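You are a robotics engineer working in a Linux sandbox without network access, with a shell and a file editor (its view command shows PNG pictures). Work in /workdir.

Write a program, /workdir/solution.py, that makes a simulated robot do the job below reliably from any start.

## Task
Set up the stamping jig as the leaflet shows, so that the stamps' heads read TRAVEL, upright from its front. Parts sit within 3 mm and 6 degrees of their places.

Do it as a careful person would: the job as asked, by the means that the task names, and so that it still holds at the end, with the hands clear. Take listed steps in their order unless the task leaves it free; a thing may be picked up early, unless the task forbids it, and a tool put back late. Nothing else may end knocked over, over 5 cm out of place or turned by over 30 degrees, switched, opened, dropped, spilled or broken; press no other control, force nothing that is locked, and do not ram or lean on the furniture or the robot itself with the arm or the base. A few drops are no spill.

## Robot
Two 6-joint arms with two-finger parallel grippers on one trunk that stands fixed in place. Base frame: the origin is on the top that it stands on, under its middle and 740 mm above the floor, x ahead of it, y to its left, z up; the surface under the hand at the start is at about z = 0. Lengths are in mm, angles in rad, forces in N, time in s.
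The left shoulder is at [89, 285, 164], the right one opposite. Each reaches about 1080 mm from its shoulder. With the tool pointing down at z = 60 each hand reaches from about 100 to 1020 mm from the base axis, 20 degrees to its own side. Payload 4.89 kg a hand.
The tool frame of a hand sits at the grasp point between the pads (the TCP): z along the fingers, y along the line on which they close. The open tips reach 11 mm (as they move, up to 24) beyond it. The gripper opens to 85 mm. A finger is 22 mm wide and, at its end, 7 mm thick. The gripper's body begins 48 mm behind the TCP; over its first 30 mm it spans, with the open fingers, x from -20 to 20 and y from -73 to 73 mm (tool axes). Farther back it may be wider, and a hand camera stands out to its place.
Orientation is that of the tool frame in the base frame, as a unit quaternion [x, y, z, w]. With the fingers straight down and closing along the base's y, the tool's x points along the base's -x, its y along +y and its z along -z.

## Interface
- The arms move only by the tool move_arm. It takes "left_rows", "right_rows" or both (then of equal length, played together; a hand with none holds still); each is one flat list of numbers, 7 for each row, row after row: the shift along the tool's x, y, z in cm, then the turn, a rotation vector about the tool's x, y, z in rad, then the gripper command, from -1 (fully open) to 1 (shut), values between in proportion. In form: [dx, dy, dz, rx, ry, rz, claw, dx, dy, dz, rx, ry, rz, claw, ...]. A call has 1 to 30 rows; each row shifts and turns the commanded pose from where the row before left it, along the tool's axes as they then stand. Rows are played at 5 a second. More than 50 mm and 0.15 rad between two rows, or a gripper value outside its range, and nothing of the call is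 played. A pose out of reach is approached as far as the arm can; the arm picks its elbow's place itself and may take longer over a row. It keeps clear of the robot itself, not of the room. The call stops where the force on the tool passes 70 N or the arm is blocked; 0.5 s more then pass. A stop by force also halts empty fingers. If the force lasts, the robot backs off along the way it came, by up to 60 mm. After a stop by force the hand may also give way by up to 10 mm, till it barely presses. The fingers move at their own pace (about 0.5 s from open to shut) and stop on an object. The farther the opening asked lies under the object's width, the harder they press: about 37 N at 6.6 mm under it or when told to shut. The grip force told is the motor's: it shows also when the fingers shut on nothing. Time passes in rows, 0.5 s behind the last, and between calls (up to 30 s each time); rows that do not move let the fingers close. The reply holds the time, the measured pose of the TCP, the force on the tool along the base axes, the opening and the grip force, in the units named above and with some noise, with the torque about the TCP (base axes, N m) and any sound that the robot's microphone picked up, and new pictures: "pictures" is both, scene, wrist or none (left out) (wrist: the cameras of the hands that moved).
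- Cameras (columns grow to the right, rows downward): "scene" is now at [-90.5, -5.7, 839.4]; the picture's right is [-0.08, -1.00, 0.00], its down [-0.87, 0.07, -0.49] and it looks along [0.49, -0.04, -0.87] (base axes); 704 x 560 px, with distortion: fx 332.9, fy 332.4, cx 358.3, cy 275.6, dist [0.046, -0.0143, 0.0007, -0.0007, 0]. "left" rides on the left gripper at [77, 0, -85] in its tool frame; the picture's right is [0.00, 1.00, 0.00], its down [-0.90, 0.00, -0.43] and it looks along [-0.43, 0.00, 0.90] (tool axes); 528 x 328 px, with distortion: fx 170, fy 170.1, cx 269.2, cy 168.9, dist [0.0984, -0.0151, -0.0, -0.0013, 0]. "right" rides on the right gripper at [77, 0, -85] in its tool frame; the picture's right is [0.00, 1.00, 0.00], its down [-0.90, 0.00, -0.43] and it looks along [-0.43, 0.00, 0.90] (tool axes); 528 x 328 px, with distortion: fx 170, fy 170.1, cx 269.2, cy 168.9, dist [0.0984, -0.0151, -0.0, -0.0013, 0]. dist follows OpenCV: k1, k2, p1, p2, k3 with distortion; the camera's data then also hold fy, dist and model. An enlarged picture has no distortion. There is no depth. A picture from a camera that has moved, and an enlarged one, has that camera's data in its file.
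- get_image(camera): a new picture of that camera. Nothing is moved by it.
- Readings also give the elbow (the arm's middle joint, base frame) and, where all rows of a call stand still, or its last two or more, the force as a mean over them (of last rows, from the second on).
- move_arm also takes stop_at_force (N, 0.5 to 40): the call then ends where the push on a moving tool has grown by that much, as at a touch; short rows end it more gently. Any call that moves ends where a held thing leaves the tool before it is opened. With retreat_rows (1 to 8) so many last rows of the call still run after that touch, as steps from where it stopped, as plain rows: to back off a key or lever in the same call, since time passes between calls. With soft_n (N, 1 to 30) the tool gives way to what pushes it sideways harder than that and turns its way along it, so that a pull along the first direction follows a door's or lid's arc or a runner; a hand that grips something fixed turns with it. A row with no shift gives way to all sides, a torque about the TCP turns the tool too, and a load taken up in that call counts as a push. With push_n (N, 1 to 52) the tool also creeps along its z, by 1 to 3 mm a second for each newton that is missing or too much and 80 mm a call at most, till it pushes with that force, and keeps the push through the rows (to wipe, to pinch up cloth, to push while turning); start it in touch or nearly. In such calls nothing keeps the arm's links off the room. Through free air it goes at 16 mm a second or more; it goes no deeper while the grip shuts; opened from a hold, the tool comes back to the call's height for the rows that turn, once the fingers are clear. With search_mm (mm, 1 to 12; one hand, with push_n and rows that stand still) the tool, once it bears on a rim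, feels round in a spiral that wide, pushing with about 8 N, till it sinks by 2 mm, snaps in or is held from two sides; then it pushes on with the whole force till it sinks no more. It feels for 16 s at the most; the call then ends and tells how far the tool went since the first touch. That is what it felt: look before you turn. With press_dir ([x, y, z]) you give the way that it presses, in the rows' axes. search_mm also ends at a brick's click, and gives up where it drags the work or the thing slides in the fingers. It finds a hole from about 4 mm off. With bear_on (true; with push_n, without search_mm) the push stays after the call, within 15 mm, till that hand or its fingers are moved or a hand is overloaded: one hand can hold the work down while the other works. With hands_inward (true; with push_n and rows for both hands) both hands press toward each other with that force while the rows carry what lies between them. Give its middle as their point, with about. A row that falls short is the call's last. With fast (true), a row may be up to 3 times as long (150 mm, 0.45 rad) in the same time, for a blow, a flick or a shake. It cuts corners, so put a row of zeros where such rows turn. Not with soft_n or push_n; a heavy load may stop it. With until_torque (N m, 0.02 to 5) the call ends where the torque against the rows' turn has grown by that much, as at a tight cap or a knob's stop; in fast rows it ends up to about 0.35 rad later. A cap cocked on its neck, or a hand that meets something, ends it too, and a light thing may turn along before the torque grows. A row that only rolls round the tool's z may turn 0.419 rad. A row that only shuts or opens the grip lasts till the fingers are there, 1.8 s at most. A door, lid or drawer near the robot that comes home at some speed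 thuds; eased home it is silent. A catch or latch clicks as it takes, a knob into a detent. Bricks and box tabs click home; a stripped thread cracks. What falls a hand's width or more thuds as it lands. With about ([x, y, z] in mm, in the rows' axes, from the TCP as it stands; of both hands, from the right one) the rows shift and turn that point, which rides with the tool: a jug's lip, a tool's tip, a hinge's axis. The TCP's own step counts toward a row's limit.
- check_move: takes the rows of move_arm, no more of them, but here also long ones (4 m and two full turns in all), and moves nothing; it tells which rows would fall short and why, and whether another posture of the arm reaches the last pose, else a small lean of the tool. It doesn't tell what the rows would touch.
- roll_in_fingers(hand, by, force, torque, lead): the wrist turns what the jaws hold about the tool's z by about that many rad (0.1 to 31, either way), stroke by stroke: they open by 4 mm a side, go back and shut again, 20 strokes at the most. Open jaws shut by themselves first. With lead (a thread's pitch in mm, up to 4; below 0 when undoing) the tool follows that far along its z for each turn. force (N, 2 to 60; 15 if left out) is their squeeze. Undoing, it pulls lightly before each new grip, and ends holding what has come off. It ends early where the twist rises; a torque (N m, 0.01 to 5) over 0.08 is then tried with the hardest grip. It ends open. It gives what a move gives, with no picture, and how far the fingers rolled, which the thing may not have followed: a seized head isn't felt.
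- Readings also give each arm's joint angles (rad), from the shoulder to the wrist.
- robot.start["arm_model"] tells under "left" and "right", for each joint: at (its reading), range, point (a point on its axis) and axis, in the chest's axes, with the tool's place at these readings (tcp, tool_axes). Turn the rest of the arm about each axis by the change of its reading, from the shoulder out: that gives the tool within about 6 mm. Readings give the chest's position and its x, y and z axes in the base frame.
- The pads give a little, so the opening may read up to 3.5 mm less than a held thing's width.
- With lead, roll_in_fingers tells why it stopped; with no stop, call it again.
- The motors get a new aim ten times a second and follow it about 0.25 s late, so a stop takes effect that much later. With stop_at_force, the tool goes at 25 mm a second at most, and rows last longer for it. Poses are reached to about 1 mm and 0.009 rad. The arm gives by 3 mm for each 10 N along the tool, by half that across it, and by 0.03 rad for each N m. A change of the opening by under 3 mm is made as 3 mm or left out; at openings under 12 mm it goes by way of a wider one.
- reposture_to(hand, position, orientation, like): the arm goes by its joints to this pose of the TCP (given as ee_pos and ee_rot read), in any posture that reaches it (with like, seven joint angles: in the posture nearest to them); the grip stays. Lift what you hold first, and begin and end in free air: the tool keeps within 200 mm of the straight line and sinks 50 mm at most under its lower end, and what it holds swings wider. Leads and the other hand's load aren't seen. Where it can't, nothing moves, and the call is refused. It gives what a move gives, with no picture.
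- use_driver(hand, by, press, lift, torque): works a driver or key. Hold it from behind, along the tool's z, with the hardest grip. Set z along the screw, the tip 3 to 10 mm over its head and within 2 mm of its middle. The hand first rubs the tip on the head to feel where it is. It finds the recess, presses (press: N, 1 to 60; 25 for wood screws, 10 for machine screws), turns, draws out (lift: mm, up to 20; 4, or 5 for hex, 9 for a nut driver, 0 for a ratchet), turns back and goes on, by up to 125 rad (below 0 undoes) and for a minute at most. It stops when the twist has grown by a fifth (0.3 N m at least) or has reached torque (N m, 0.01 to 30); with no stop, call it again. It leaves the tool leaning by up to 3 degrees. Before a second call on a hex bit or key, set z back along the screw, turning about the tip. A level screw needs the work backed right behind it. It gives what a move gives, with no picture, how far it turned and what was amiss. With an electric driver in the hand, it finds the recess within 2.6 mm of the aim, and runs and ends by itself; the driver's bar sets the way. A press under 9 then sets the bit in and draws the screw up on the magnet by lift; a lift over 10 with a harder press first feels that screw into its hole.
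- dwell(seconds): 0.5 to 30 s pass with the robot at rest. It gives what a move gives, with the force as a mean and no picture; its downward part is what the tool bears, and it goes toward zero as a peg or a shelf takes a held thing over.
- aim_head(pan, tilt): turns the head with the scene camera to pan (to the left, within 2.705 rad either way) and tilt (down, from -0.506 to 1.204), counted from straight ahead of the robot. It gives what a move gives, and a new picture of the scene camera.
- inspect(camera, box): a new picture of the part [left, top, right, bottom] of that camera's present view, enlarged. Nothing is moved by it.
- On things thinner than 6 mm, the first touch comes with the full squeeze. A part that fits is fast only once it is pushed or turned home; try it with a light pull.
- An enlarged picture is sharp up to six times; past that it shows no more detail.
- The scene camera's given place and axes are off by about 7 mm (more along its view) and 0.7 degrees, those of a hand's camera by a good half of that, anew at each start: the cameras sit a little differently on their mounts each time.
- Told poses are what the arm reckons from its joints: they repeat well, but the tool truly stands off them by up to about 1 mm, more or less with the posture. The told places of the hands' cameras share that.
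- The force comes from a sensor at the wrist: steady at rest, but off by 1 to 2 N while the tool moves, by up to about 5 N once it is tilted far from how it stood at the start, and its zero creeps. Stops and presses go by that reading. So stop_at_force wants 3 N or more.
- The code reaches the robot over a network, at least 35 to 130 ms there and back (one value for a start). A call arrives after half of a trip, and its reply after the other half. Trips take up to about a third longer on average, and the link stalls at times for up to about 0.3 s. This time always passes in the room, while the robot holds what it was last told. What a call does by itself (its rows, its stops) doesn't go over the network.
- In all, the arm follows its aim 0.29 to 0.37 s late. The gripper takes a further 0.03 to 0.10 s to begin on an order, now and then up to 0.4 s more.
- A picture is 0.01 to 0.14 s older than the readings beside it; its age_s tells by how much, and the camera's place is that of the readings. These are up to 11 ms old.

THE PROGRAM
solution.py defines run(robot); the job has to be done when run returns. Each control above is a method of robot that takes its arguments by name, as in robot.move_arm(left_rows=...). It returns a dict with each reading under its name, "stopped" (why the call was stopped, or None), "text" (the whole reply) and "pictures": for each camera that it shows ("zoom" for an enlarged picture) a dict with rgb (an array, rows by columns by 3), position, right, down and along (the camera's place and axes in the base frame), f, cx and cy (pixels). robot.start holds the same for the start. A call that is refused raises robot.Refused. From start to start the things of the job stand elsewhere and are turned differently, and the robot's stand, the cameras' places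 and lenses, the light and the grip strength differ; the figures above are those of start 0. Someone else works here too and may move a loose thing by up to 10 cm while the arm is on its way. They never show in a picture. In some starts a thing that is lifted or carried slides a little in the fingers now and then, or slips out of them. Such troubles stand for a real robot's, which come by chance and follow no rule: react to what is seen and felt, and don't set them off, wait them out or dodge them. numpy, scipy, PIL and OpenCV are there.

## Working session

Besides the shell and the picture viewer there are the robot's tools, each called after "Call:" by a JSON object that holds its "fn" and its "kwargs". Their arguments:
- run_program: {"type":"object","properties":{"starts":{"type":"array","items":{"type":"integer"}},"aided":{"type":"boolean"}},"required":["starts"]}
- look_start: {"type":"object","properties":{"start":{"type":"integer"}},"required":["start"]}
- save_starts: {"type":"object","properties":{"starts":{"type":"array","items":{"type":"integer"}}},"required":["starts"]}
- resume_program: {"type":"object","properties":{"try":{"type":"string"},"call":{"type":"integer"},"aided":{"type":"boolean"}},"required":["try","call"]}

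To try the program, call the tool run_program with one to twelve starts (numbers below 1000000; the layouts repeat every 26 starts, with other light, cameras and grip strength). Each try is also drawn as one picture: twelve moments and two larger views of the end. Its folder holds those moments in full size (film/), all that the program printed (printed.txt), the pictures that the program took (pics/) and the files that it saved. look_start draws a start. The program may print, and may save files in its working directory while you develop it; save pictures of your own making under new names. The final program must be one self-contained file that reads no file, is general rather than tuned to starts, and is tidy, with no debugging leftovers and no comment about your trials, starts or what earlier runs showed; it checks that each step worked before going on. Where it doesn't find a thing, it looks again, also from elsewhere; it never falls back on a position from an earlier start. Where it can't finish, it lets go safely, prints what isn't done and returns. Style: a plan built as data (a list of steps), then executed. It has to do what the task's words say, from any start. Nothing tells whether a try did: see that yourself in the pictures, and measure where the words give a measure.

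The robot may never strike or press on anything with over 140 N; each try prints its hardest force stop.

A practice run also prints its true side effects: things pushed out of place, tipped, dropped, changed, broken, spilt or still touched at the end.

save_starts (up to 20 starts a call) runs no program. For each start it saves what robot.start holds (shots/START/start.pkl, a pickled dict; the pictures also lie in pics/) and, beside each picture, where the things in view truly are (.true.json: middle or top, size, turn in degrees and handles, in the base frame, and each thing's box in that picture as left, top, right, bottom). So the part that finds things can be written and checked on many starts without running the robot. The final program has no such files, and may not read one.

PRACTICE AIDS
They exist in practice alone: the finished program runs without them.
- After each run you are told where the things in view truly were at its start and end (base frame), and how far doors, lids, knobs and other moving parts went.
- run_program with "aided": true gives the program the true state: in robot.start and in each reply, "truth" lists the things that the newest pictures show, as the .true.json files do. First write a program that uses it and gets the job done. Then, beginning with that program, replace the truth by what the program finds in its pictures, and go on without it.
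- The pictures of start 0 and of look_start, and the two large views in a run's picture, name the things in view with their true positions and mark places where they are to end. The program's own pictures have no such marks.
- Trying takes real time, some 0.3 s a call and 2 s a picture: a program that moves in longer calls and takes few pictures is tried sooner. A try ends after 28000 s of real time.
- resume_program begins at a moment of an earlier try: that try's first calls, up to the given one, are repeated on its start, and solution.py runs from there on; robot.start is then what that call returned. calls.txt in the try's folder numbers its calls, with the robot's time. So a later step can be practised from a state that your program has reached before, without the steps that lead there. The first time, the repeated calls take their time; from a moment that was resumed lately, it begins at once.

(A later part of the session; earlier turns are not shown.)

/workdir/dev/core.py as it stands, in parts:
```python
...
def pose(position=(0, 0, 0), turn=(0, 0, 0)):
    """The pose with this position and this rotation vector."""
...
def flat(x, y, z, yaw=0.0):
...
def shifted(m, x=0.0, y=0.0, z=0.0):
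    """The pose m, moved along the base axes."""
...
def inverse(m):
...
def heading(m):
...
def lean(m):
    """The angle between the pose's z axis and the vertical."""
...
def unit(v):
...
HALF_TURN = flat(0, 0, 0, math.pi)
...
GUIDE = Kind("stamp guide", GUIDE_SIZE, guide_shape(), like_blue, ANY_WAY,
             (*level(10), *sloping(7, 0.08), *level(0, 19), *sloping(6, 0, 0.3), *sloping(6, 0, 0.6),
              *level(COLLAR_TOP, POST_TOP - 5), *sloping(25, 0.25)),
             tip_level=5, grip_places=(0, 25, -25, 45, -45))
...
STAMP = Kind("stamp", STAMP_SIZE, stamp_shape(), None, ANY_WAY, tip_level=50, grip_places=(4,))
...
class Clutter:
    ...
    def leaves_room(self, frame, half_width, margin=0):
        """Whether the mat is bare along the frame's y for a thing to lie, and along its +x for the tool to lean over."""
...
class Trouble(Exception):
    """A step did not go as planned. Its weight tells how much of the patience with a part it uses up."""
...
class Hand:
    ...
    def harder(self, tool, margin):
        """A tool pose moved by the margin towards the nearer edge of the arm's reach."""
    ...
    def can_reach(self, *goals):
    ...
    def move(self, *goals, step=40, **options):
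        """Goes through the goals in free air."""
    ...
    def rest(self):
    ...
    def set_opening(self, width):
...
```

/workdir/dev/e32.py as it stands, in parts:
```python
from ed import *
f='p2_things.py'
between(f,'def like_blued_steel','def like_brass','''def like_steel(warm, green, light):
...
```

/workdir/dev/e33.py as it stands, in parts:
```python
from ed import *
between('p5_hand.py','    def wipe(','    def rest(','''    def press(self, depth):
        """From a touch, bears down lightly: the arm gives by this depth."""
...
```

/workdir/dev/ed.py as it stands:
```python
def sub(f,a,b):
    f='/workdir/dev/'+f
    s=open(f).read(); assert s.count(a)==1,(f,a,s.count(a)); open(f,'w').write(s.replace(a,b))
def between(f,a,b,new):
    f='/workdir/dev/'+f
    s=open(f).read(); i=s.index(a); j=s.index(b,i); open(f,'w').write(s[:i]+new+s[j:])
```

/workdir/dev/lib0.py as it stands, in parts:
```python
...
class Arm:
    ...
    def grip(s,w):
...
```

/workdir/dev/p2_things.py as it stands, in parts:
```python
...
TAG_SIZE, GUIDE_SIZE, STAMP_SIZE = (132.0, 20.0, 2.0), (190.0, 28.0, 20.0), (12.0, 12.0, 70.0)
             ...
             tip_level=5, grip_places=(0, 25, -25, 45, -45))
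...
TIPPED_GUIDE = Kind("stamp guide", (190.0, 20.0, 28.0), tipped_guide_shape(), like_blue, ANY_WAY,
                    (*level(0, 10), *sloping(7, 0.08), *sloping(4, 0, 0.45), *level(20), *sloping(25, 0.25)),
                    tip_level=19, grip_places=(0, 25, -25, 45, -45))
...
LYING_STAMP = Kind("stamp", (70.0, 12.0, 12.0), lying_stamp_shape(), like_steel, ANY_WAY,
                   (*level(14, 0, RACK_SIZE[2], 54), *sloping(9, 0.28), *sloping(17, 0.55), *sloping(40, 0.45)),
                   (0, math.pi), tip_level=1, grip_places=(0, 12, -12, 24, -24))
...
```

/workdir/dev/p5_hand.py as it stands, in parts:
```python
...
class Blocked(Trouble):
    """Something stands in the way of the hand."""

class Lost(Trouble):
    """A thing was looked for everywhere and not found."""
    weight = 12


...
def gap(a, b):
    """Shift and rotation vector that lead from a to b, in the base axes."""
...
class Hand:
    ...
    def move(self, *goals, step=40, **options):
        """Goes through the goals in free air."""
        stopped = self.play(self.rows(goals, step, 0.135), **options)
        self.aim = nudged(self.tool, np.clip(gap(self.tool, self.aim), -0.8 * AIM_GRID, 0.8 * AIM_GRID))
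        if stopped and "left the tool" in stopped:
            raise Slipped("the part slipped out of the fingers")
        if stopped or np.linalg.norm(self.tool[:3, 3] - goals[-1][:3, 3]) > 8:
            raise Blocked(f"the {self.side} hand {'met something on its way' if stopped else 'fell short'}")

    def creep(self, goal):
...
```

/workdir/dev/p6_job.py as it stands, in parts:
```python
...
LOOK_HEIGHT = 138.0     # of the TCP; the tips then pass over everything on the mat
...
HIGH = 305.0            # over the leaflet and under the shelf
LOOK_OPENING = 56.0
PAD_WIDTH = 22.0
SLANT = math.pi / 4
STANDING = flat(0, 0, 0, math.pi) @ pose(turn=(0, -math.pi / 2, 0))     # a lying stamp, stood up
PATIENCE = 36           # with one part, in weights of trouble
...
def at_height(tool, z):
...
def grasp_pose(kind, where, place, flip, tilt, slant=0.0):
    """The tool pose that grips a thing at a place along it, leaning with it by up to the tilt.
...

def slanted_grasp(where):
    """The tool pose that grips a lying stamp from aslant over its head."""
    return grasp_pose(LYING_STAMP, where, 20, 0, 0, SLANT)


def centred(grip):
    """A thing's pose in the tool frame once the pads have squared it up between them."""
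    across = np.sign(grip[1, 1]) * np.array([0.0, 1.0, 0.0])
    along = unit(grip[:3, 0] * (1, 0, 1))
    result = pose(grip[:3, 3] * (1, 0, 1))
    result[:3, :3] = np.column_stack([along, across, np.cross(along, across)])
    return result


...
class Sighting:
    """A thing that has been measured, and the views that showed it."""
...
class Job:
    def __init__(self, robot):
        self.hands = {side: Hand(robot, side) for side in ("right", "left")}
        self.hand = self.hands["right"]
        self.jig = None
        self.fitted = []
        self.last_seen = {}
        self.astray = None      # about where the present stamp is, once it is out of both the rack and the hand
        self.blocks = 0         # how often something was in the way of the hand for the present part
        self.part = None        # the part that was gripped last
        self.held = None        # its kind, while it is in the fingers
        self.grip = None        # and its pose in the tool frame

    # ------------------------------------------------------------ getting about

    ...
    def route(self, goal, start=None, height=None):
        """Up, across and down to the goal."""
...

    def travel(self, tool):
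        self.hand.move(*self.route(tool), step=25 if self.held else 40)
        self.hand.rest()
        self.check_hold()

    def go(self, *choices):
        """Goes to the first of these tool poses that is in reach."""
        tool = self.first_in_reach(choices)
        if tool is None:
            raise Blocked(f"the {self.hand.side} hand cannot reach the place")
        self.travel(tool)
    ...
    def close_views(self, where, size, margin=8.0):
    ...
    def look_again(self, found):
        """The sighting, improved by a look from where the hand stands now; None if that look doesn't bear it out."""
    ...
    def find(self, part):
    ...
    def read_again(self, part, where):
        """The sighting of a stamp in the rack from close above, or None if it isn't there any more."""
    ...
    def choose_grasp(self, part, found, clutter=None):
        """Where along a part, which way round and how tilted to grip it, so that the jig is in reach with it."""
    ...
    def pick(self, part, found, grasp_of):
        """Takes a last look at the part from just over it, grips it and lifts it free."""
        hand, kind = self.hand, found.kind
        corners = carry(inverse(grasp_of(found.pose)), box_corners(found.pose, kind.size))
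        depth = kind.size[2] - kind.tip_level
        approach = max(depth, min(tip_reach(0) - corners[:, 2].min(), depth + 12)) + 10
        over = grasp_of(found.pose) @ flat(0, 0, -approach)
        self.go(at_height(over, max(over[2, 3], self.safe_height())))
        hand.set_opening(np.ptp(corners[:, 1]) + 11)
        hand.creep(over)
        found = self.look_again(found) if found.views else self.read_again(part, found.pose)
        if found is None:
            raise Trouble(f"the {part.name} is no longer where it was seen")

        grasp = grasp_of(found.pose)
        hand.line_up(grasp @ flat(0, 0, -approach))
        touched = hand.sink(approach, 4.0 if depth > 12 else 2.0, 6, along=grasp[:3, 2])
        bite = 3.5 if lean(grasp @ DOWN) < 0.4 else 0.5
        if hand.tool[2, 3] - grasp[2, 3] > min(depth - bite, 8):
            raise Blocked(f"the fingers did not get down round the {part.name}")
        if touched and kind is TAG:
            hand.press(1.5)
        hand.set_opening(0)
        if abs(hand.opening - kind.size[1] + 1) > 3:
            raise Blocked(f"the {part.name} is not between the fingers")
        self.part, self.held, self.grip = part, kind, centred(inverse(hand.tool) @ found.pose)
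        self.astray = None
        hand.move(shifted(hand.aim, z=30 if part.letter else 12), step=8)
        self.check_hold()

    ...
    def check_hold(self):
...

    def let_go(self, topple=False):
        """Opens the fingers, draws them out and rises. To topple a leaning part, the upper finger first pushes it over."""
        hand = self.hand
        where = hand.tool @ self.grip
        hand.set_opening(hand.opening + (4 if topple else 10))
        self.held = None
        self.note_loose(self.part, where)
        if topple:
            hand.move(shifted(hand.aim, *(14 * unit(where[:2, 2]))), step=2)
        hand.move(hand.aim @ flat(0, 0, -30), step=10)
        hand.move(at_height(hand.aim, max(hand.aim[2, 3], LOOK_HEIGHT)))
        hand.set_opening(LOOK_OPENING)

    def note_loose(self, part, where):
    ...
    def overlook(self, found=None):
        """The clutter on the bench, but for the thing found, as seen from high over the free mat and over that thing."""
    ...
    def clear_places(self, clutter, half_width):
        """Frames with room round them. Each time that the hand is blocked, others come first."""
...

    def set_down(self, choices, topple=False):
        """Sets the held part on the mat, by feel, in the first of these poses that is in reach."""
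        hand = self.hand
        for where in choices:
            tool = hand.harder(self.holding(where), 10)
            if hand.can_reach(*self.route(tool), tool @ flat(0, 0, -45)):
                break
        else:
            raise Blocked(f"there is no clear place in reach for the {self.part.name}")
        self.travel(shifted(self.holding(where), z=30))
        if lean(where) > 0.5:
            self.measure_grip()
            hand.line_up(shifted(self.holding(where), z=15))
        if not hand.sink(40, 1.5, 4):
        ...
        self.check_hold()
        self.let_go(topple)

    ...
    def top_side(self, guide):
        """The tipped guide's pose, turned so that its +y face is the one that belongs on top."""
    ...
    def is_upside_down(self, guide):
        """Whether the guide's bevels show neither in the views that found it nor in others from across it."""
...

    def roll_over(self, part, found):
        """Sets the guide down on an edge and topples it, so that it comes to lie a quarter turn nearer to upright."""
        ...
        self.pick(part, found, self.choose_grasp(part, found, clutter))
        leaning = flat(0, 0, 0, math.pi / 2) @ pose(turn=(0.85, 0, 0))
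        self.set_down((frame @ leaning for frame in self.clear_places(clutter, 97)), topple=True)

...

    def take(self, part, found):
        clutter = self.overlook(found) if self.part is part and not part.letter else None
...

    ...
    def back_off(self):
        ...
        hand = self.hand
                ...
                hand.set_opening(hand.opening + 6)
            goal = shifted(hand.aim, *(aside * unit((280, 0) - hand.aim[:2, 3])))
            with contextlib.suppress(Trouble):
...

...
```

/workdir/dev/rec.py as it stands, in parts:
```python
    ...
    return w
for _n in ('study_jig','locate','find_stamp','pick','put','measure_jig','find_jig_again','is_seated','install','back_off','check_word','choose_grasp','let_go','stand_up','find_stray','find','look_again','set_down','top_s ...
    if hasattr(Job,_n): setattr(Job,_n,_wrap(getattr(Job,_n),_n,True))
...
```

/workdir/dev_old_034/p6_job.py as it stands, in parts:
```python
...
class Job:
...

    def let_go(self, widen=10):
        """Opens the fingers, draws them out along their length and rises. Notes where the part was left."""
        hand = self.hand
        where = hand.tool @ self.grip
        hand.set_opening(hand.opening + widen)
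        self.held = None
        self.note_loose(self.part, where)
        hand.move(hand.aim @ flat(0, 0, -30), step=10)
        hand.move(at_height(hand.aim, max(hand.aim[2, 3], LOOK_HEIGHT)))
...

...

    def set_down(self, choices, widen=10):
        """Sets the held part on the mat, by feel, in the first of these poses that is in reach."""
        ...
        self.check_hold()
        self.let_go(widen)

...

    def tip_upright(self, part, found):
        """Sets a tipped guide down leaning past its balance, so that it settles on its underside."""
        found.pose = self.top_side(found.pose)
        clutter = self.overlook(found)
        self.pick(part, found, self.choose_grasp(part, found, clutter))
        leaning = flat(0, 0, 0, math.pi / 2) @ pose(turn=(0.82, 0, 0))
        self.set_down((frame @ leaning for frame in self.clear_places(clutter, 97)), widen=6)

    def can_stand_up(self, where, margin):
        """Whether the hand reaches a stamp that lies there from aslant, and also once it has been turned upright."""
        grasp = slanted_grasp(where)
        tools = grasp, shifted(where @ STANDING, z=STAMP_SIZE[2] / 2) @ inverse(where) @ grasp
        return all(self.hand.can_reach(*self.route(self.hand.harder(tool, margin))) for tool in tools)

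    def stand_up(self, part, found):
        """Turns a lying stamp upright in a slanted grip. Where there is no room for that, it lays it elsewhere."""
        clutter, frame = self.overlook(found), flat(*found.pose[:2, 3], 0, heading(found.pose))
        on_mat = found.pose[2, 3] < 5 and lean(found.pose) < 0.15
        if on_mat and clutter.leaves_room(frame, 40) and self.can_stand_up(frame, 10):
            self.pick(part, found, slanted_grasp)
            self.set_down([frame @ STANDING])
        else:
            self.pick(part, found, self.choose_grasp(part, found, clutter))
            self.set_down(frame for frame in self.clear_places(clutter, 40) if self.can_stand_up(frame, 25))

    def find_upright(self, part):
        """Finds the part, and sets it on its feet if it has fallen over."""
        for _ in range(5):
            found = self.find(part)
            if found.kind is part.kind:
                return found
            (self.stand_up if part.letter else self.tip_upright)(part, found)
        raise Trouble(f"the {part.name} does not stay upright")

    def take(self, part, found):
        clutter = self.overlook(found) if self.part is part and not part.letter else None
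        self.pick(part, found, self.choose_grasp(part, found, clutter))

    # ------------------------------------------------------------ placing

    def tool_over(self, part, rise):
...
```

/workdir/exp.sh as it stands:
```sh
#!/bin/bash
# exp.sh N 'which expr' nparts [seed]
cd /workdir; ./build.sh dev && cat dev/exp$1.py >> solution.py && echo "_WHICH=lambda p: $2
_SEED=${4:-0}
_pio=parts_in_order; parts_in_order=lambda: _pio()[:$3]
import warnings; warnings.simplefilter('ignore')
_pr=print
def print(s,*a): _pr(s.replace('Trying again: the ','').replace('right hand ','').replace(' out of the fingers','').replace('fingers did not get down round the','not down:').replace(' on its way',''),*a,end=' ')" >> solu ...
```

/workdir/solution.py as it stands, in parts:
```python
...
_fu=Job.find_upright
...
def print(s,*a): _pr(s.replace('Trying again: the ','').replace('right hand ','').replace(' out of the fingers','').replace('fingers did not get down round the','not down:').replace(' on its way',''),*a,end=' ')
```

```bash
cd /workdir && sed -i 's/pose(turn=(0.85, 0, 0))/pose(turn=(TOPPLING_LEAN, 0, 0))/; s/^SLANT = math.pi \/ 4$/SLANT = math.pi \/ 4\nTOPPLING_LEAN = 0.75/' dev/p6_job.py && cat > dev/exp10.py <<'E'

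# practice only: watches the topple
_p0=parts_in_order; parts_in_order=lambda: _p0()[1:2]
def _tr(job): return [(t['centre'][2],t.get('tilt')) for t in job.hand.robot.get_image(camera='right').get('truth',[]) if 'guide' in t['name']][0]
_W=[4]
def _lg(job,topple=False):
    h=job.hand; where=h.tool@job.grip; d=unit(where[:2,2])
    def p(n): print(n,str(_tr(job)[1]))
    print('z_tip %.1f'%(job.grip[2,3]-21.6),str(_tr(job))); h.set_opening(h.opening+_W[0]); job.held=None; job.note_loose(job.part,where); p('open')
    for k in range(4): h.move(shifted(h.aim,*(4*d)),step=2); p('')
    h.move(h.aim@flat(0,0,-30),step=10); p('out'); print('\n')
    h.move(at_height(h.aim,max(h.aim[2,3],LOOK_HEIGHT))); h.set_opening(LOOK_OPENING)
Job.let_go=_lg
def _in(job,part):
    global TOPPLING_LEAN
    for th,tl,w in [(0.73,10,3.5),(0.785,11.5,3.5),(0.65,9,3.5),(0.7,11,4),(0.85,13,3.5),(0.6,10,4)]:
        TOPPLING_LEAN=th; UPTURNED_GUIDE.tip_level=tl; _W[0]=w
        for _ in range(2):
            f=job.find(part)
            if f.kind is GUIDE: f.kind=UPTURNED_GUIDE
            print(str((th,tl,w,f.kind.size[1])))
            job.roll_over(part,f)
            if f.kind is UPTURNED_GUIDE: break
    raise SystemExit
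Job.install=_in
_r2=run
def run(robot):
    try: _r2(robot)
    except SystemExit: pass
E
./exp.sh 10 'True' 2
```

```text
(no output)
```

Call:
{"fn": "run_program", "kwargs": {"starts": [14], "aided": true}}

```text
start 14: the program ran to its end; ended at 152 s after 133 calls; force stops 0; side effects: none; picture: runs/039_start14/film.png
truly, at the start (base frame, mm): stamping jig middle [310.0, 30.0, 31.0], turned -90.0 degrees; long brass tag middle [284.0, -218.0, 20.0], turned -93.0 degrees; stamp guide middle [384.0, -299.0, 20.0], turned -62.0 degrees; letter e stamp middle [280.0, 307.0, 39.0], turned -90.0 degrees; letter a stamp middle [280.0, 231.0, 39.0], turned 0.0 degrees; letter l stamp middle [340.0, 307.0, 39.0], turned -90.0 degrees; letter r stamp middle [340.0, 269.0, 39.0], turned -180.0 degrees; letter v stamp middle [340.0, 231.0, 39.0], turned -90.0 degrees; letter t stamp middle [340.0, 193.0, 39.0], turned -90.0 degrees; stamping jig leaflet middle [549.0, 96.0, 133.0], turned -99.0 degrees; letter k stamp middle [280.0, 269.0, 39.0], turned -90.0 degrees; stamp rack middle [310.0, 250.0, 14.0], turned -90.0 degrees; duster middle [268.0, 549.0, 23.0], its own corners [[304.0, 573.0, 1.0], [247.0, 632.0, 1.0], [290.0, 638.0, 28.0], [219.0, 469.0, 1.0]], 18% lying open; letter f stamp middle [280.0, 193.0, 39.0], turned -90.0 degrees; jig parts board middle [322.0, -220.0, 10.0], turned -93.0 degrees; copper wire spool middle [625.0, 625.0, 24.0], turned 90.0 degrees
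truly, at the end (base frame, mm): stamping jig middle [310.0, 30.0, 31.0], turned -90.0 degrees; long brass tag middle [284.0, -218.0, 20.0], turned -93.0 degrees; stamp guide middle [126.0, 232.0, 10.0], turned 179.0 degrees; letter e stamp middle [280.0, 307.0, 39.0], turned -90.0 degrees; letter a stamp middle [280.0, 231.0, 39.0], turned 0.0 degrees; letter l stamp middle [340.0, 307.0, 39.0], turned -90.0 degrees; letter r stamp middle [340.0, 269.0, 39.0], turned -180.0 degrees; letter v stamp middle [340.0, 231.0, 39.0], turned -90.0 degrees; letter t stamp middle [340.0, 193.0, 39.0], turned -90.0 degrees; jig parts board middle [322.0, -220.0, 10.0], turned -93.0 degrees; stamping block middle [600.0, -470.0, 15.0], turned -82.0 degrees
(0.73, 10, 3.5, 28.0) z_tip 10.9 (17.0, 42) open 0  0  0  0  0 out 0 
 (0.785, 11.5, 3.5, 28.0) Stopped: the stamp guide is no longer where it was seen. Not done: put the stamp guide in place; check that the heads read TRAVEL; take the hands clear.
```

```bash
cd /workdir && tail -32 runs/039_start14/trace.txt | head -26 | cut -c1-170
```

```text
  80.6       refine ((v20, v21, v24, v25)) -> Fit[383.6 -299.4 9.9 | 117.4 0.4 -0.1] s=0.93 n=609 
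  80.6       refine ((v24, v25)) -> Fit[383.7 -299.5 10.0 | 117.5 0.4 -0.1] s=0.99 n=280 
  80.6     look_again  -> stamp guide28.0[383.6 -299.4 9.9 | 117.4 0.4 -0.1](v20, v21, v24, v25) 
  82.8     line_up () -> None [-0.4 -0.  -0.1 -3.9 -1.9  2.3]
  85.8     sink (21.76, 2.00, 6) -> False [384.1 -299.3 42.7 | -62.7 0.2 0.0] F=[0.4 0.5 0.2]
  87.1     set_opening (0) -> None 28.1
  88.3   > set_down (<generator object Job.roll_over.<locals>.<genexpr> at 0x7f070187e670>)
 100.3       refine ((v26, v27)) -> Fit[128.2 159.3 40.6 | -0.1 -0.0 41.8] s=0.88 n=250 
 100.3     measure_grip () -> None [0.1 -0.8 -32.5 | -179.9 0.5 -0.2]
 103.1     line_up () -> None [-0.2  0.  -0.9  0.5  0.1  2.4]
 106.3       STOPPED stopped in row 13 (right hand): the force on the tool changed by as much as was asked; the commanded pose now lies on the row's line, as far along as
 106.3     sink (40, 1.50, 4) -> True [130.3 137.8 33.1 | 179.5 0.2 -42.0] F=[-1.4  0.4 -1.4]
 107.6     set_opening (31.60) -> None 31.7
 117.7     set_opening (56.00) -> None 55.6
 117.7 > find (stamp guide)
 117.7   > locate ((stamp guide, stamp guide), [130.4 160.2 0.0 | -0.1 0.0 0.0])
 121.2     settle_on ((v28, v29), stamp guide) -> Fit[130.6 161.8 0.4 | -0.4 -0.1 0.5] s=0.88 n=345 
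 121.2   locate  -> stamp guide28.0[130.6 161.8 0.4 | -0.4 -0.1 0.5](v28, v29) 
 121.2   refine ((v28, v29)) -> Fit[130.5 161.8 0.0 | -0.4 0.0 0.0] s=0.88 n=345 
 121.2 find  -> stamp guide28.0[130.5 161.8 0.0 | -0.4 0.0 0.0](v28, v29) 
 121.2 > roll_over (stamp guide, stamp guide28.0[130.5 161.8 0.0 | -0.4 0.0 0.0](v28, v29))
 132.0   > choose_grasp (stamp guide, stamp guide28.0[130.5 161.8 0.0 | -0.4 0.0 0.0](v28, v29), <<run_path>.Clutter object at 0x7f0701a0aad0>)
 132.0   choose_grasp  ->  
 132.0   > pick (stamp guide, stamp guide28.0[130.5 161.8 0.0 | -0.4 0.0 0.0](v28, v29), )
 136.7     set_opening (39.00) -> None 38.7
 142.0     > look_again (stamp guide28.0[130.5 161.8 0.0 | -0.4 0.0 0.0](v28, v29))
```

```bash
cd /workdir && tail -7 runs/039_start14/trace.txt | cut -c1-170; python3 dev/lv.py 039_start14 3 28 29 30 31 32 33
```

```text
 142.0     > look_again (stamp guide28.0[130.5 161.8 0.0 | -0.4 0.0 0.0](v28, v29))
 142.0       refine ((v28, v29, v32, v33)) -> Fit[130.6 161.8 0.4 | -0.4 -0.0 0.5] s=0.49 n=627 
 142.0       refine ((v32, v33)) -> Fit[130.5 161.9 0.4 | -0.5 -0.0 0.5] s=0.00 n=282 
 142.0   ! pick the stamp guide is no longer where it was seen
 142.0 ! roll_over the stamp guide is no longer where it was seen
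 142.0 > back_off ()
 146.8   set_opening (56.00) -> None 55.6
```

View /tmp/a.png

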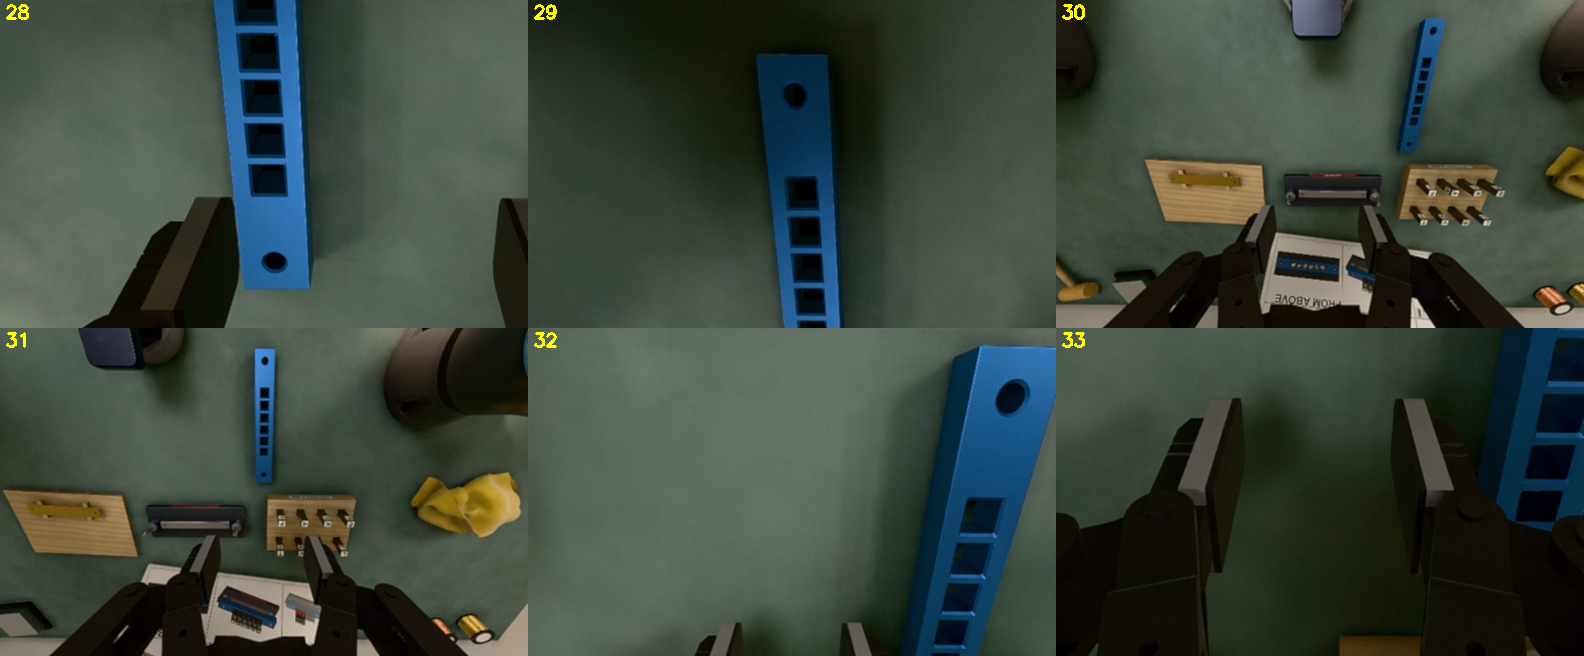

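```bash
cd /workdir/dev && python3 - <<'E'
from ed import *
sub('p2_things.py','UPTURNED_GUIDE = replace(GUIDE, tip_level=8.5)','UPTURNED_GUIDE = replace(GUIDE)')
sub('p6_job.py','TOPPLING_LEAN = 0.75\n','')
sub('p6_job.py','''# a lying stamp, stood up''','''# a lying thing, stood on end''')
between('p6_job.py','def slanted_grasp(where):','def centred(','''def slanted_grasp(kind, where):
    """The tool pose that grips a stamp or the guide from aslant over its +x end, in order to stand it up or lay it."""
    return grasp_pose(kind, where, 20 if kind is LYING_STAMP else 0, 0, math.pi, SLANT)


''')
between('p6_job.py','    def let_go(self, topple=False):','''        hand.move(hand.aim @ flat(0, 0, -30)''','''    def let_go(self, widen=10):
        """Opens the fingers, draws them out along their length and rises. Notes where the part was left."""
        hand = self.hand
        self.left_at = hand.tool @ self.grip
        hand.set_opening(hand.opening + widen)
        self.held = None
        self.note_loose(self.part, self.left_at)
''')
sub('p6_job.py','def set_down(self, choices, topple=False)','def set_down(self, choices, widen=10)')
sub('p6_job.py','self.let_go(topple)','self.let_go(widen)')
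between('p6_job.py','    def roll_over(','    def take(','''    def tip_upright(self, part, found):
        """Sets a tipped guide down leaning past its balance, so that it settles on its underside."""
        found.pose = self.top_side(found.pose)
        clutter = self.overlook(found)
        self.pick(part, found, self.choose_grasp(part, found, clutter))
        leaning = flat(0, 0, 0, math.pi / 2) @ pose(turn=(0.82, 0, 0))
        self.set_down((frame @ leaning for frame in self.clear_places(clutter, 97)), widen=6)

    def can_stand_up(self, kind, frame, clutter, margin):
        """Whether there is room and reach to grip a thing that lies there from aslant and to stand it on end."""
        for where in (frame, frame @ HALF_TURN) if kind is UPTURNED_GUIDE else (frame,):
            grasp = slanted_grasp(kind, where)
            tools = grasp, shifted(where @ STANDING, z=kind.size[0] / 2) @ inverse(where) @ grasp
            if not clutter.leaves_room(where, 40) or not all(
                    self.hand.can_reach(*self.route(self.hand.harder(tool, margin))) for tool in tools):
                return False
        return True

    def stand_up(self, part, found):
        """Stands a lying thing on end in a slanted grip. Where there is no room for that, it lays it elsewhere."""
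        kind, clutter, frame = found.kind, self.overlook(found), flat(*found.pose[:2, 3], 0, heading(found.pose))
        if found.pose[2, 3] < 5 and lean(found.pose) < 0.15 and self.can_stand_up(kind, frame, clutter, 10):
            self.pick(part, found, lambda where: slanted_grasp(kind, where))
            self.set_down([frame @ STANDING])
            if kind is UPTURNED_GUIDE:
                self.lay_top_up(part, frame @ HALF_TURN)
        else:
            self.pick(part, found, self.choose_grasp(part, found, clutter))
            self.set_down(frame for frame in self.clear_places(clutter, 40) if self.can_stand_up(kind, frame, clutter, 25))

    def lay_top_up(self, part, frame):
        """Reaches over the guide, which has been stood on end, grips it from its top's side and lays it on the frame."""
        standing = self.left_at @ pose((0, 0, GUIDE_SIZE[2]), (math.pi, 0, 0))
        over = slanted_grasp(GUIDE, standing) @ flat(0, 0, -40)
        self.hand.move(*self.route(at_height(over, 170), height=GUIDE_SIZE[0] + 55))
        self.hand.rest()
        found = Sighting(GUIDE, standing, self.close_views(standing, GUIDE_SIZE))
        self.pick(part, found, lambda where: slanted_grasp(GUIDE, where))
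        self.set_down([frame])

    def find_upright(self, part):
        """Finds the part, and sets it on its feet if it has fallen over."""
        for _ in range(5):
            found = self.find(part)
            if found.kind is GUIDE and self.part is part and self.is_upside_down(found):
                found.kind = UPTURNED_GUIDE
            if found.kind is part.kind:
                return found
            (self.tip_upright if found.kind is TIPPED_GUIDE else self.stand_up)(part, found)
        raise Trouble(f"the {part.name} does not stay upright")

''')
sub('p6_job.py','''        self.grip = None        # and its pose in the tool frame
''','''        self.grip = None        # and its pose in the tool frame
        self.left_at = None     # its pose when it was let go
''')
E
sed -i "s/'roll_over'/'tip_upright','lay_top_up'/" rec.py
cat > exp9.py <<'E'

# practice only: turns the guide upside down first
_p0=parts_in_order; parts_in_order=lambda: _p0()[1:2]
_st={'u':0}
_iu=Job.is_upside_down; _fu=Job.find_upright; _lt=Job.lay_top_up
def _tr(job): return [(t['centre'],t['yaw'],t.get('tilt')) for t in job.hand.robot.get_image(camera='right').get('truth',[]) if 'guide' in t['name']]
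def _iu2(job,g):
    r=_iu(job,g); t=_tr(job); print('U',str(r),str(t))
    if t[0][2]>150: _st['u']=1
    return True if _st['u']==0 else r
def _fu2(job,part):
    job.part=part
    return _fu(job,part)
Job.is_upside_down=_iu2; Job.find_upright=_fu2
_w=Job.withdraw
def _w2(job):
    print(str(_tr(job))); _w(job)
Job.withdraw=_w2
E
cd ..; ./exp.sh 9 'True' 2
```

```text
(no output)
```

Call:
{"fn": "run_program", "kwargs": {"starts": [2,14,11], "aided": true}}

```text
start 2: the program ran to its end; ended at 273 s after 255 calls; force stops 0; side effects: none; picture: runs/040_start2/film.png
truly, at the start (base frame, mm): stamping jig middle [260.0, 30.0, 31.0], turned -90.0 degrees; long brass tag middle [223.0, -211.0, 20.0], turned -98.0 degrees; stamp guide middle [297.0, -222.0, 20.0], turned -98.0 degrees; letter e stamp middle [230.0, 307.0, 39.0], turned -90.0 degrees; letter a stamp middle [230.0, 231.0, 39.0], turned 0.0 degrees; letter l stamp middle [290.0, 307.0, 39.0], turned -90.0 degrees; letter r stamp middle [290.0, 269.0, 39.0], turned -180.0 degrees; letter v stamp middle [290.0, 231.0, 39.0], turned -90.0 degrees; letter t stamp middle [290.0, 193.0, 39.0], turned -90.0 degrees; stamping jig leaflet middle [481.0, 80.0, 133.0], turned -89.0 degrees; copper wire spool middle [575.0, 625.0, 24.0], turned 90.0 degrees; brass wire spool middle [560.0, 710.0, 24.0], turned 90.0 degrees; jig parts board middle [261.0, -217.0, 10.0], turned -98.0 degrees; letter f stamp middle [230.0, 193.0, 39.0], turned -90.0 degrees; stamp rack middle [260.0, 250.0, 14.0], turned -90.0 degrees; letter k stamp middle [230.0, 269.0, 39.0], turned -90.0 degrees
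truly, at the end (base frame, mm): 
U False [([297.0, -222.0, 20.0], -98.0, 0)] U False [([132.0, 101.0, 10.0], -90.0, 0)] fell short. U True [([195.0, 67.0, 10.0], 97.0, 180)] U False [] action(job, *arguments)
    ~~~~~~^^^^^^^^^^^^^^^^^
  File "solution.py", line 1826, in w
    try: r=fn(*a,**k)
           ~~^^^^^^^^
  File "solution.py", line 1713, in install
    self.attempt(part)
    ~~~~~~~~~~~~^^^^^^
  File "solution.py", line 1698, in attempt
    found = self.find_upright(part)
  File "solution.py", line 1865, in _fu2
    return _fu(job,part)
  File "solution.py", line 1628, in find_upright
    if found.kind is GUIDE and self.part is part and self.is_upside_down(found):
                                                     ~~~~~~~~~~~~~~~~~~~^^^^^^^
  File "solution.py", line 1861, in _iu2
    if t[0][2]>150: _st['u']=1
       ~^^^
IndexError: list index out of range

start 14: the program ran to its end; ended at 251 s after 300 calls; force stops 0; side effects: none; picture: runs/040_start14/film.png
truly, at the start (base frame, mm): stamping jig middle [310.0, 30.0, 31.0], turned -90.0 degrees; long brass tag middle [284.0, -218.0, 20.0], turned -93.0 degrees; stamp guide middle [384.0, -299.0, 20.0], turned -62.0 degrees; letter e stamp middle [280.0, 307.0, 39.0], turned -90.0 degrees; letter a stamp middle [280.0, 231.0, 39.0], turned 0.0 degrees; letter l stamp middle [340.0, 307.0, 39.0], turned -90.0 degrees; letter r stamp middle [340.0, 269.0, 39.0], turned -180.0 degrees; letter v stamp middle [340.0, 231.0, 39.0], turned -90.0 degrees; letter t stamp middle [340.0, 193.0, 39.0], turned -90.0 degrees; stamping jig leaflet middle [549.0, 96.0, 133.0], turned -99.0 degrees; letter k stamp middle [280.0, 269.0, 39.0], turned -90.0 degrees; stamp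 rack middle [310.0, 250.0, 14.0], turned -90.0 degrees; duster middle [268.0, 549.0, 23.0], its own corners [[304.0, 573.0, 1.0], [247.0, 632.0, 1.0], [290.0, 638.0, 28.0], [219.0, 469.0, 1.0]], 18% lying open; letter f stamp middle [280.0, 193.0, 39.0], turned -90.0 degrees; jig parts board middle [322.0, -220.0, 10.0], turned -93.0 degrees; copper wire spool middle [625.0, 625.0, 24.0], turned 90.0 degrees
truly, at the end (base frame, mm): stamping jig middle [310.0, 30.0, 31.0], turned -90.0 degrees; long brass tag middle [284.0, -218.0, 20.0], turned -93.0 degrees; stamp guide middle [123.0, 167.0, 95.0], turned -45.0 degrees; letter e stamp middle [280.0, 307.0, 39.0], turned -90.0 degrees; letter a stamp middle [280.0, 231.0, 39.0], turned 0.0 degrees; letter l stamp middle [340.0, 307.0, 39.0], turned -90.0 degrees; letter r stamp middle [340.0, 269.0, 39.0], turned -180.0 degrees; letter v stamp middle [340.0, 231.0, 39.0], turned -90.0 degrees; letter t stamp middle [340.0, 193.0, 39.0], turned -90.0 degrees; letter f stamp middle [280.0, 193.0, 39.0], turned -90.0 degrees; letter k stamp middle [280.0, 269.0, 39.0], turned -90.0 degrees; stamp rack middle [310.0, 250.0, 14.0], turned -90.0 degrees
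U False [([384.0, -299.0, 20.0], -62.0, 0)] U False [([130.0, 161.0, 10.0], -45.0, 0)] fell short. fell short. fell short. fell short. fell short. fell short. fell short. fell short. fell short. fell short. fell short. fell short. fell short. fell short. fell short. fell short. fell short. [([123.0, 167.0, 95.0], -45.0, 90)] Stopped: the fell short. Not done: put the stamp guide in place; check that the heads read TRAVEL; take the hands clear.

start 11: the program ran to its end; ended at 692 s after 651 calls; force stops 0; side effects: none; picture: runs/040_start11/film.png
truly, at the start (base frame, mm): stamping jig middle [264.0, 13.0, 31.0], turned -134.0 degrees; long brass tag middle [240.0, -224.0, 20.0], turned -90.0 degrees; stamp guide middle [298.0, -268.0, 20.0], turned 94.0 degrees; letter e stamp middle [230.0, 307.0, 39.0], turned -90.0 degrees; letter a stamp middle [230.0, 231.0, 39.0], turned 0.0 degrees; letter l stamp middle [290.0, 307.0, 39.0], turned -90.0 degrees; letter r stamp middle [290.0, 269.0, 39.0], turned -180.0 degrees; letter v stamp middle [290.0, 231.0, 39.0], turned -90.0 degrees; letter t stamp middle [290.0, 193.0, 39.0], turned -90.0 degrees; stamping jig leaflet middle [486.0, -4.0, 133.0], turned -89.0 degrees; copper wire spool middle [575.0, 625.0, 24.0], turned 90.0 degrees; brass wire spool middle [560.0, 710.0, 24.0], turned 90.0 degrees; letter k stamp middle [230.0, 269.0, 39.0], turned -90.0 degrees; stamp rack middle [260.0, 250.0, 14.0], turned -90.0 degrees; duster middle [218.0, 550.0, 23.0], its own corners [[254.0, 573.0, 1.0], [197.0, 632.0, 1.0], [240.0, 638.0, 28.0], [169.0, 469.0, 1.0]], 18% lying open; letter f stamp middle [230.0, 193.0, 39.0], turned -90.0 degrees
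truly, at the end (base frame, mm): 
U False [([298.0, -268.0, 20.0], 94.0, 0)] U False [([128.0, 160.0, 10.0], 135.0, 0)] fell short. U False [([194.0, 88.0, 19.0], -45.0, 6)] U False [([129.0, 100.0, 10.0], -90.0, 0)] fell short. U False [([123.0, 25.0, 10.0], 90.0, 0)] part slipped. U False [([130.0, 102.0, 10.0], 90.0, 0)] fell short. stamp guide is not between the fingers. U False [([129.0, 25.0, 10.0], -101.0, 0)] U False [([160.0, 100.0, 10.0], -90.0, 0)] fell short. U True [] action(job, *arguments)
    ~~~~~~^^^^^^^^^^^^^^^^^
  File "solution.py", line 1826, in w
    try: r=fn(*a,**k)
           ~~^^^^^^^^
  File "solution.py", line 1713, in install
    self.attempt(part)
    ~~~~~~~~~~~~^^^^^^
  File "solution.py", line 1698, in attempt
    found = self.find_upright(part)
  File "solution.py", line 1865, in _fu2
    return _fu(job,part)
  File "solution.py", line 1628, in find_upright
    if found.kind is GUIDE and self.part is part and self.is_upside_down(found):
                                                     ~~~~~~~~~~~~~~~~~~~^^^^^^^
  File "solution.py", line 1861, in _iu2
    if t[0][2]>150: _st['u']=1
       ~^^^
IndexError: list index out of range
```

```bash
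cd /workdir && for s in 2 14 11; do echo == $s; grep -A9 "> lay_top_up" runs/040_start$s/trace.txt | grep -v "refine\|choose_grasp\|look_again" | cut -c1-330 | sed 's/the force on the tool changed by as much as was asked; the commanded pose//; s/stopped in row//' | head -9; grep -B8 "> lay_top_up" runs/040_start$s/trace.txt | grep "sink" | head -1; done; grep SOUND runs/040_start14/trace.txt | sed -n '3,4p' | cut -c1-400
```

```text
== 2
 167.6     > lay_top_up (stamp guide, [130.6 100.5 0.0 | -90.2 0.0 0.0])
 171.1       SOUND right hand out of reach, approached as far as the arm can: row 14 (row 14: the arm would meet the robot's body; short by 4.0 mm and 0.14 rad)
 171.1     ! lay_top_up the right hand fell short
 171.1   ! stand_up the right hand fell short
 171.1   > back_off ()
 174.2     set_opening (56.00) -> None 56.8
 174.2   > find (stamp guide)
 174.2     > locate ((stamp guide, stamp guide), [130.3 100.1 0.0 | 68.0 0.0 0.0])
 178.4       settle_on ((v34, v35), stamp guide) -> Fit[113.3 103.5 60.7 | 63.1 0.5 0.6] s=0.09 n=299 
 162.6       sink (40, 1.50, 4) -> True [130.5 129.9 103.3 | -90.4 -45.0 0.1] F=[-0.6  2.9  0.8]
== 14
 164.6     > lay_top_up (stamp guide, [129.0 160.2 0.0 | -45.1 0.0 0.0])
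 167.4       SOUND right hand out of reach, approached as far as the arm can: row 10 (row 10: the arm would meet the robot's body; short by 3.0 mm and 0.122 rad)
 167.4     ! lay_top_up the right hand fell short
 167.4   ! stand_up the right hand fell short
 167.4   > back_off ()
 170.6     set_opening (56.00) -> None 55.6
 170.6   > find (stamp guide)
 170.6     > locate ((stamp guide, stamp guide), [130.0 160.3 0.0 | 25.9 0.0 0.0])
 171.8       SOUND right hand out of reach, approached as far as the arm can: row 2 (row 2: the arm would meet the robot's body; short by 13.0 mm and 0.105 rad)
 159.4       sink (40, 1.50, 4) -> True [109.4 182.4 103.7 | -45.1 -44.8 -0.1] F=[ 2.2  0.2 -0.5]
== 11
 168.7     > lay_top_up (stamp guide, [128.7 159.6 0.0 | -45.0 0.0 0.0])
 171.4       SOUND right hand out of reach, approached as far as the arm can: row 10 (row 10: the arm would meet the robot's body; short by 3.0 mm and 0.122 rad)
 171.4     ! lay_top_up the right hand fell short
 171.4   ! stand_up the right hand fell short
 171.4   > back_off ()
 174.5     set_opening (56.00) -> None 55.6
 174.5   > find (stamp guide)
 174.5     > locate ((stamp guide, stamp guide), [127.9 159.4 0.0 | -25.2 0.0 0.0])
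 178.1       settle_on ((v34, v35), stamp guide) -> Fit[99.8 151.2 54.1 | -29.1 -3.2 -0.4] s=0.14 n=288 
 163.7       sink (40, 1.50, 4) -> True [107.0 180.3 105.2 | -45.2 -44.5 0.3] F=[-2.8  0.4 -3.6]
 176.6         SOUND right hand out of reach, approached as far as the arm can: row 2 (row 2: the arm would meet the robot's body; short by 17.0 mm and 0.122 rad)
 181.3       SOUND right hand out of reach, approached as far as the arm can: row 2 (row 2: the arm would meet the robot's body; short by 17.0 mm and 0.122 rad)
```

```bash
cd /workdir/dev && python3 - <<'E'
from ed import *
sub('p5_hand.py','''class Lost(Trouble):''','''class FellShort(Blocked):
    """The arm could not follow a move."""


class Lost(Trouble):''')
sub('p5_hand.py','''        if stopped or np.linalg.norm(self.tool[:3, 3] - goals[-1][:3, 3]) > 8:
            raise Blocked(f"the {self.side} hand {'met something on its way' if stopped else 'fell short'}")
''','''        if stopped:
            raise Blocked(f"the {self.side} hand met something on its way")
        miss = gap(self.tool, goals[-1])
        if np.linalg.norm(miss[:3]) > 8 or np.linalg.norm(miss[3:]) > 0.1:
            raise FellShort(f"the {self.side} hand fell short")
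''')
between('p6_job.py','    def travel(self, tool):','        self.hand.rest()\n        self.check_hold()','''    def travel(self, tool):
        """Goes to a tool pose. Where the robot's own body is in the way, the hand turns over the middle of the bench."""
        step = 25 if self.held else 40
        try:
            self.hand.move(*self.route(tool), step=step)
        except FellShort:
            up, over, _ = self.route(tool)
            middle = [shifted(spot, *(MIDDLE - spot[:2, 3])) for spot in (up, over)]
            self.hand.move(up, *middle, over, tool, step=step)
''')
sub('p6_job.py','unit((280, 0) - hand.aim[:2, 3])','unit(MIDDLE - hand.aim[:2, 3])')
sub('p6_job.py','LOOK_OPENING = 56.0\n','MIDDLE = (280, 0)       # of the bench\nLOOK_OPENING = 56.0\n')
between('p6_job.py','''        over = slanted_grasp(GUIDE, standing)''','''        self.set_down([frame])''','''        over = at_height(slanted_grasp(GUIDE, standing) @ flat(0, 0, -40), GUIDE_SIZE[0] + 55)
        self.hand.move(at_height(self.hand.aim, over[2, 3]))
        self.travel(over)
        self.pick(part, Sighting(GUIDE, standing, []), lambda where: slanted_grasp(GUIDE, where))
''')
sub('p6_job.py','''        found = self.look_again(found) if found.views else self.read_again(part, found.pose)''','''        found = self.read_again(part, found.pose) if kind is STAMP and not found.views else self.look_again(found)''')
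sub('exp9.py','if t[0][2]>150','if (t[0][2]>150 if t else r)')
E
cd ..; ./exp.sh 9 'True' 2
```

```text
(no output)
```

Call:
{"fn": "run_program", "kwargs": {"starts": [2,14,11], "aided": true}}

```text
start 2: the program ran to its end; ended at 477 s after 459 calls; force stops 1, the hardest at 70 N; side effects: none; picture: runs/041_start2/film.png
truly, at the start (base frame, mm): stamping jig middle [260.0, 30.0, 31.0], turned -90.0 degrees; long brass tag middle [223.0, -211.0, 20.0], turned -98.0 degrees; stamp guide middle [297.0, -222.0, 20.0], turned -98.0 degrees; letter e stamp middle [230.0, 307.0, 39.0], turned -90.0 degrees; letter a stamp middle [230.0, 231.0, 39.0], turned 0.0 degrees; letter l stamp middle [290.0, 307.0, 39.0], turned -90.0 degrees; letter r stamp middle [290.0, 269.0, 39.0], turned -180.0 degrees; letter v stamp middle [290.0, 231.0, 39.0], turned -90.0 degrees; letter t stamp middle [290.0, 193.0, 39.0], turned -90.0 degrees; stamping jig leaflet middle [481.0, 80.0, 133.0], turned -89.0 degrees; copper wire spool middle [575.0, 625.0, 24.0], turned 90.0 degrees; brass wire spool middle [560.0, 710.0, 24.0], turned 90.0 degrees; jig parts board middle [261.0, -217.0, 10.0], turned -98.0 degrees; letter f stamp middle [230.0, 193.0, 39.0], turned -90.0 degrees; stamp rack middle [260.0, 250.0, 14.0], turned -90.0 degrees; letter k stamp middle [230.0, 269.0, 39.0], turned -90.0 degrees
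truly, at the end (base frame, mm): 
U False [([297.0, -222.0, 20.0], -98.0, 0)] U False [([131.0, 100.0, 10.0], -90.0, 0)] fell short. stamp guide was not found. met something. stamp guide is no longer where it was seen. part slipped. stamp guide was not found. [] Stopped: the stamp guide was not found. Not done: put the stamp guide in place; check that the heads read TRAVEL; take the hands clear.

start 14: the program ran to its end; ended at 440 s after 381 calls; force stops 0; side effects: none; picture: runs/041_start14/film.png
truly, at the start (base frame, mm): stamping jig middle [310.0, 30.0, 31.0], turned -90.0 degrees; long brass tag middle [284.0, -218.0, 20.0], turned -93.0 degrees; stamp guide middle [384.0, -299.0, 20.0], turned -62.0 degrees; letter e stamp middle [280.0, 307.0, 39.0], turned -90.0 degrees; letter a stamp middle [280.0, 231.0, 39.0], turned 0.0 degrees; letter l stamp middle [340.0, 307.0, 39.0], turned -90.0 degrees; letter r stamp middle [340.0, 269.0, 39.0], turned -180.0 degrees; letter v stamp middle [340.0, 231.0, 39.0], turned -90.0 degrees; letter t stamp middle [340.0, 193.0, 39.0], turned -90.0 degrees; stamping jig leaflet middle [549.0, 96.0, 133.0], turned -99.0 degrees; letter k stamp middle [280.0, 269.0, 39.0], turned -90.0 degrees; stamp rack middle [310.0, 250.0, 14.0], turned -90.0 degrees; duster middle [268.0, 549.0, 23.0], its own corners [[304.0, 573.0, 1.0], [247.0, 632.0, 1.0], [290.0, 638.0, 28.0], [219.0, 469.0, 1.0]], 18% lying open; letter f stamp middle [280.0, 193.0, 39.0], turned -90.0 degrees; jig parts board middle [322.0, -220.0, 10.0], turned -93.0 degrees; copper wire spool middle [625.0, 625.0, 24.0], turned 90.0 degrees
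truly, at the end (base frame, mm): stamping jig middle [310.0, 30.0, 31.0], turned -90.0 degrees; long brass tag middle [284.0, -218.0, 20.0], turned -93.0 degrees; stamp guide middle [310.0, 30.0, 44.0], turned 90.0 degrees; letter e stamp middle [280.0, 307.0, 39.0], turned -90.0 degrees; letter a stamp middle [280.0, 231.0, 39.0], turned 0.0 degrees; letter l stamp middle [340.0, 307.0, 39.0], turned -90.0 degrees; letter r stamp middle [340.0, 269.0, 39.0], turned -180.0 degrees; letter v stamp middle [340.0, 231.0, 39.0], turned -90.0 degrees; letter t stamp middle [340.0, 193.0, 39.0], turned -90.0 degrees; jig parts board middle [322.0, -220.0, 10.0], turned -93.0 degrees; stamping block middle [600.0, -470.0, 15.0], turned -82.0 degrees
U False [([384.0, -299.0, 20.0], -62.0, 0)] U False [([129.0, 161.0, 10.0], -45.0, 0)] fell short. U True [] U True [([131.0, 101.0, 10.0], -90.0, 180)] U False [([133.0, 100.0, 10.0], 89.0, 0)] [([310.0, 30.0, 44.0], 90.0, 0)] The jig is set up and reads TRAVEL.

start 11: the program ran to its end; ended at 499 s after 442 calls; force stops 0; side effects: none; picture: runs/041_start11/film.png
truly, at the start (base frame, mm): stamping jig middle [264.0, 13.0, 31.0], turned -134.0 degrees; long brass tag middle [240.0, -224.0, 20.0], turned -90.0 degrees; stamp guide middle [298.0, -268.0, 20.0], turned 94.0 degrees; letter e stamp middle [230.0, 307.0, 39.0], turned -90.0 degrees; letter a stamp middle [230.0, 231.0, 39.0], turned 0.0 degrees; letter l stamp middle [290.0, 307.0, 39.0], turned -90.0 degrees; letter r stamp middle [290.0, 269.0, 39.0], turned -180.0 degrees; letter v stamp middle [290.0, 231.0, 39.0], turned -90.0 degrees; letter t stamp middle [290.0, 193.0, 39.0], turned -90.0 degrees; stamping jig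 leaflet middle [486.0, -4.0, 133.0], turned -89.0 degrees; copper wire spool middle [575.0, 625.0, 24.0], turned 90.0 degrees; brass wire spool middle [560.0, 710.0, 24.0], turned 90.0 degrees; letter k stamp middle [230.0, 269.0, 39.0], turned -90.0 degrees; stamp rack middle [260.0, 250.0, 14.0], turned -90.0 degrees; duster middle [218.0, 550.0, 23.0], its own corners [[254.0, 573.0, 1.0], [197.0, 632.0, 1.0], [240.0, 638.0, 28.0], [169.0, 469.0, 1.0]], 18% lying open; letter f stamp middle [230.0, 193.0, 39.0], turned -90.0 degrees
truly, at the end (base frame, mm): stamping jig middle [264.0, 13.0, 31.0], turned -134.0 degrees; long brass tag middle [240.0, -224.0, 20.0], turned -90.0 degrees; stamp guide middle [264.0, 13.0, 44.0], turned 46.0 degrees; letter e stamp middle [230.0, 307.0, 39.0], turned -90.0 degrees; letter a stamp middle [230.0, 231.0, 39.0], turned 0.0 degrees; letter l stamp middle [290.0, 307.0, 39.0], turned -90.0 degrees; letter r stamp middle [290.0, 269.0, 39.0], turned 180.0 degrees; letter v stamp middle [290.0, 231.0, 39.0], turned -90.0 degrees; letter t stamp middle [290.0, 193.0, 39.0], turned -90.0 degrees; jig parts board middle [277.0, -224.0, 10.0], turned -90.0 degrees; stamping jig leaflet middle [486.0, -4.0, 133.0], turned -89.0 degrees; stamping block middle [550.0, -470.0, 15.0], turned -82.0 degrees
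U False [([298.0, -268.0, 20.0], 94.0, 0)] U False [([128.0, 160.0, 10.0], 135.0, 0)] fell short. fell short. stamp guide is no longer where it was seen. stamp guide is no longer where it was seen. part slipped. U False [([212.0, 138.0, 10.0], -3.0, 180)] [([264.0, 13.0, 44.0], 46.0, 180)] The jig is set up and reads TRAVEL.
```

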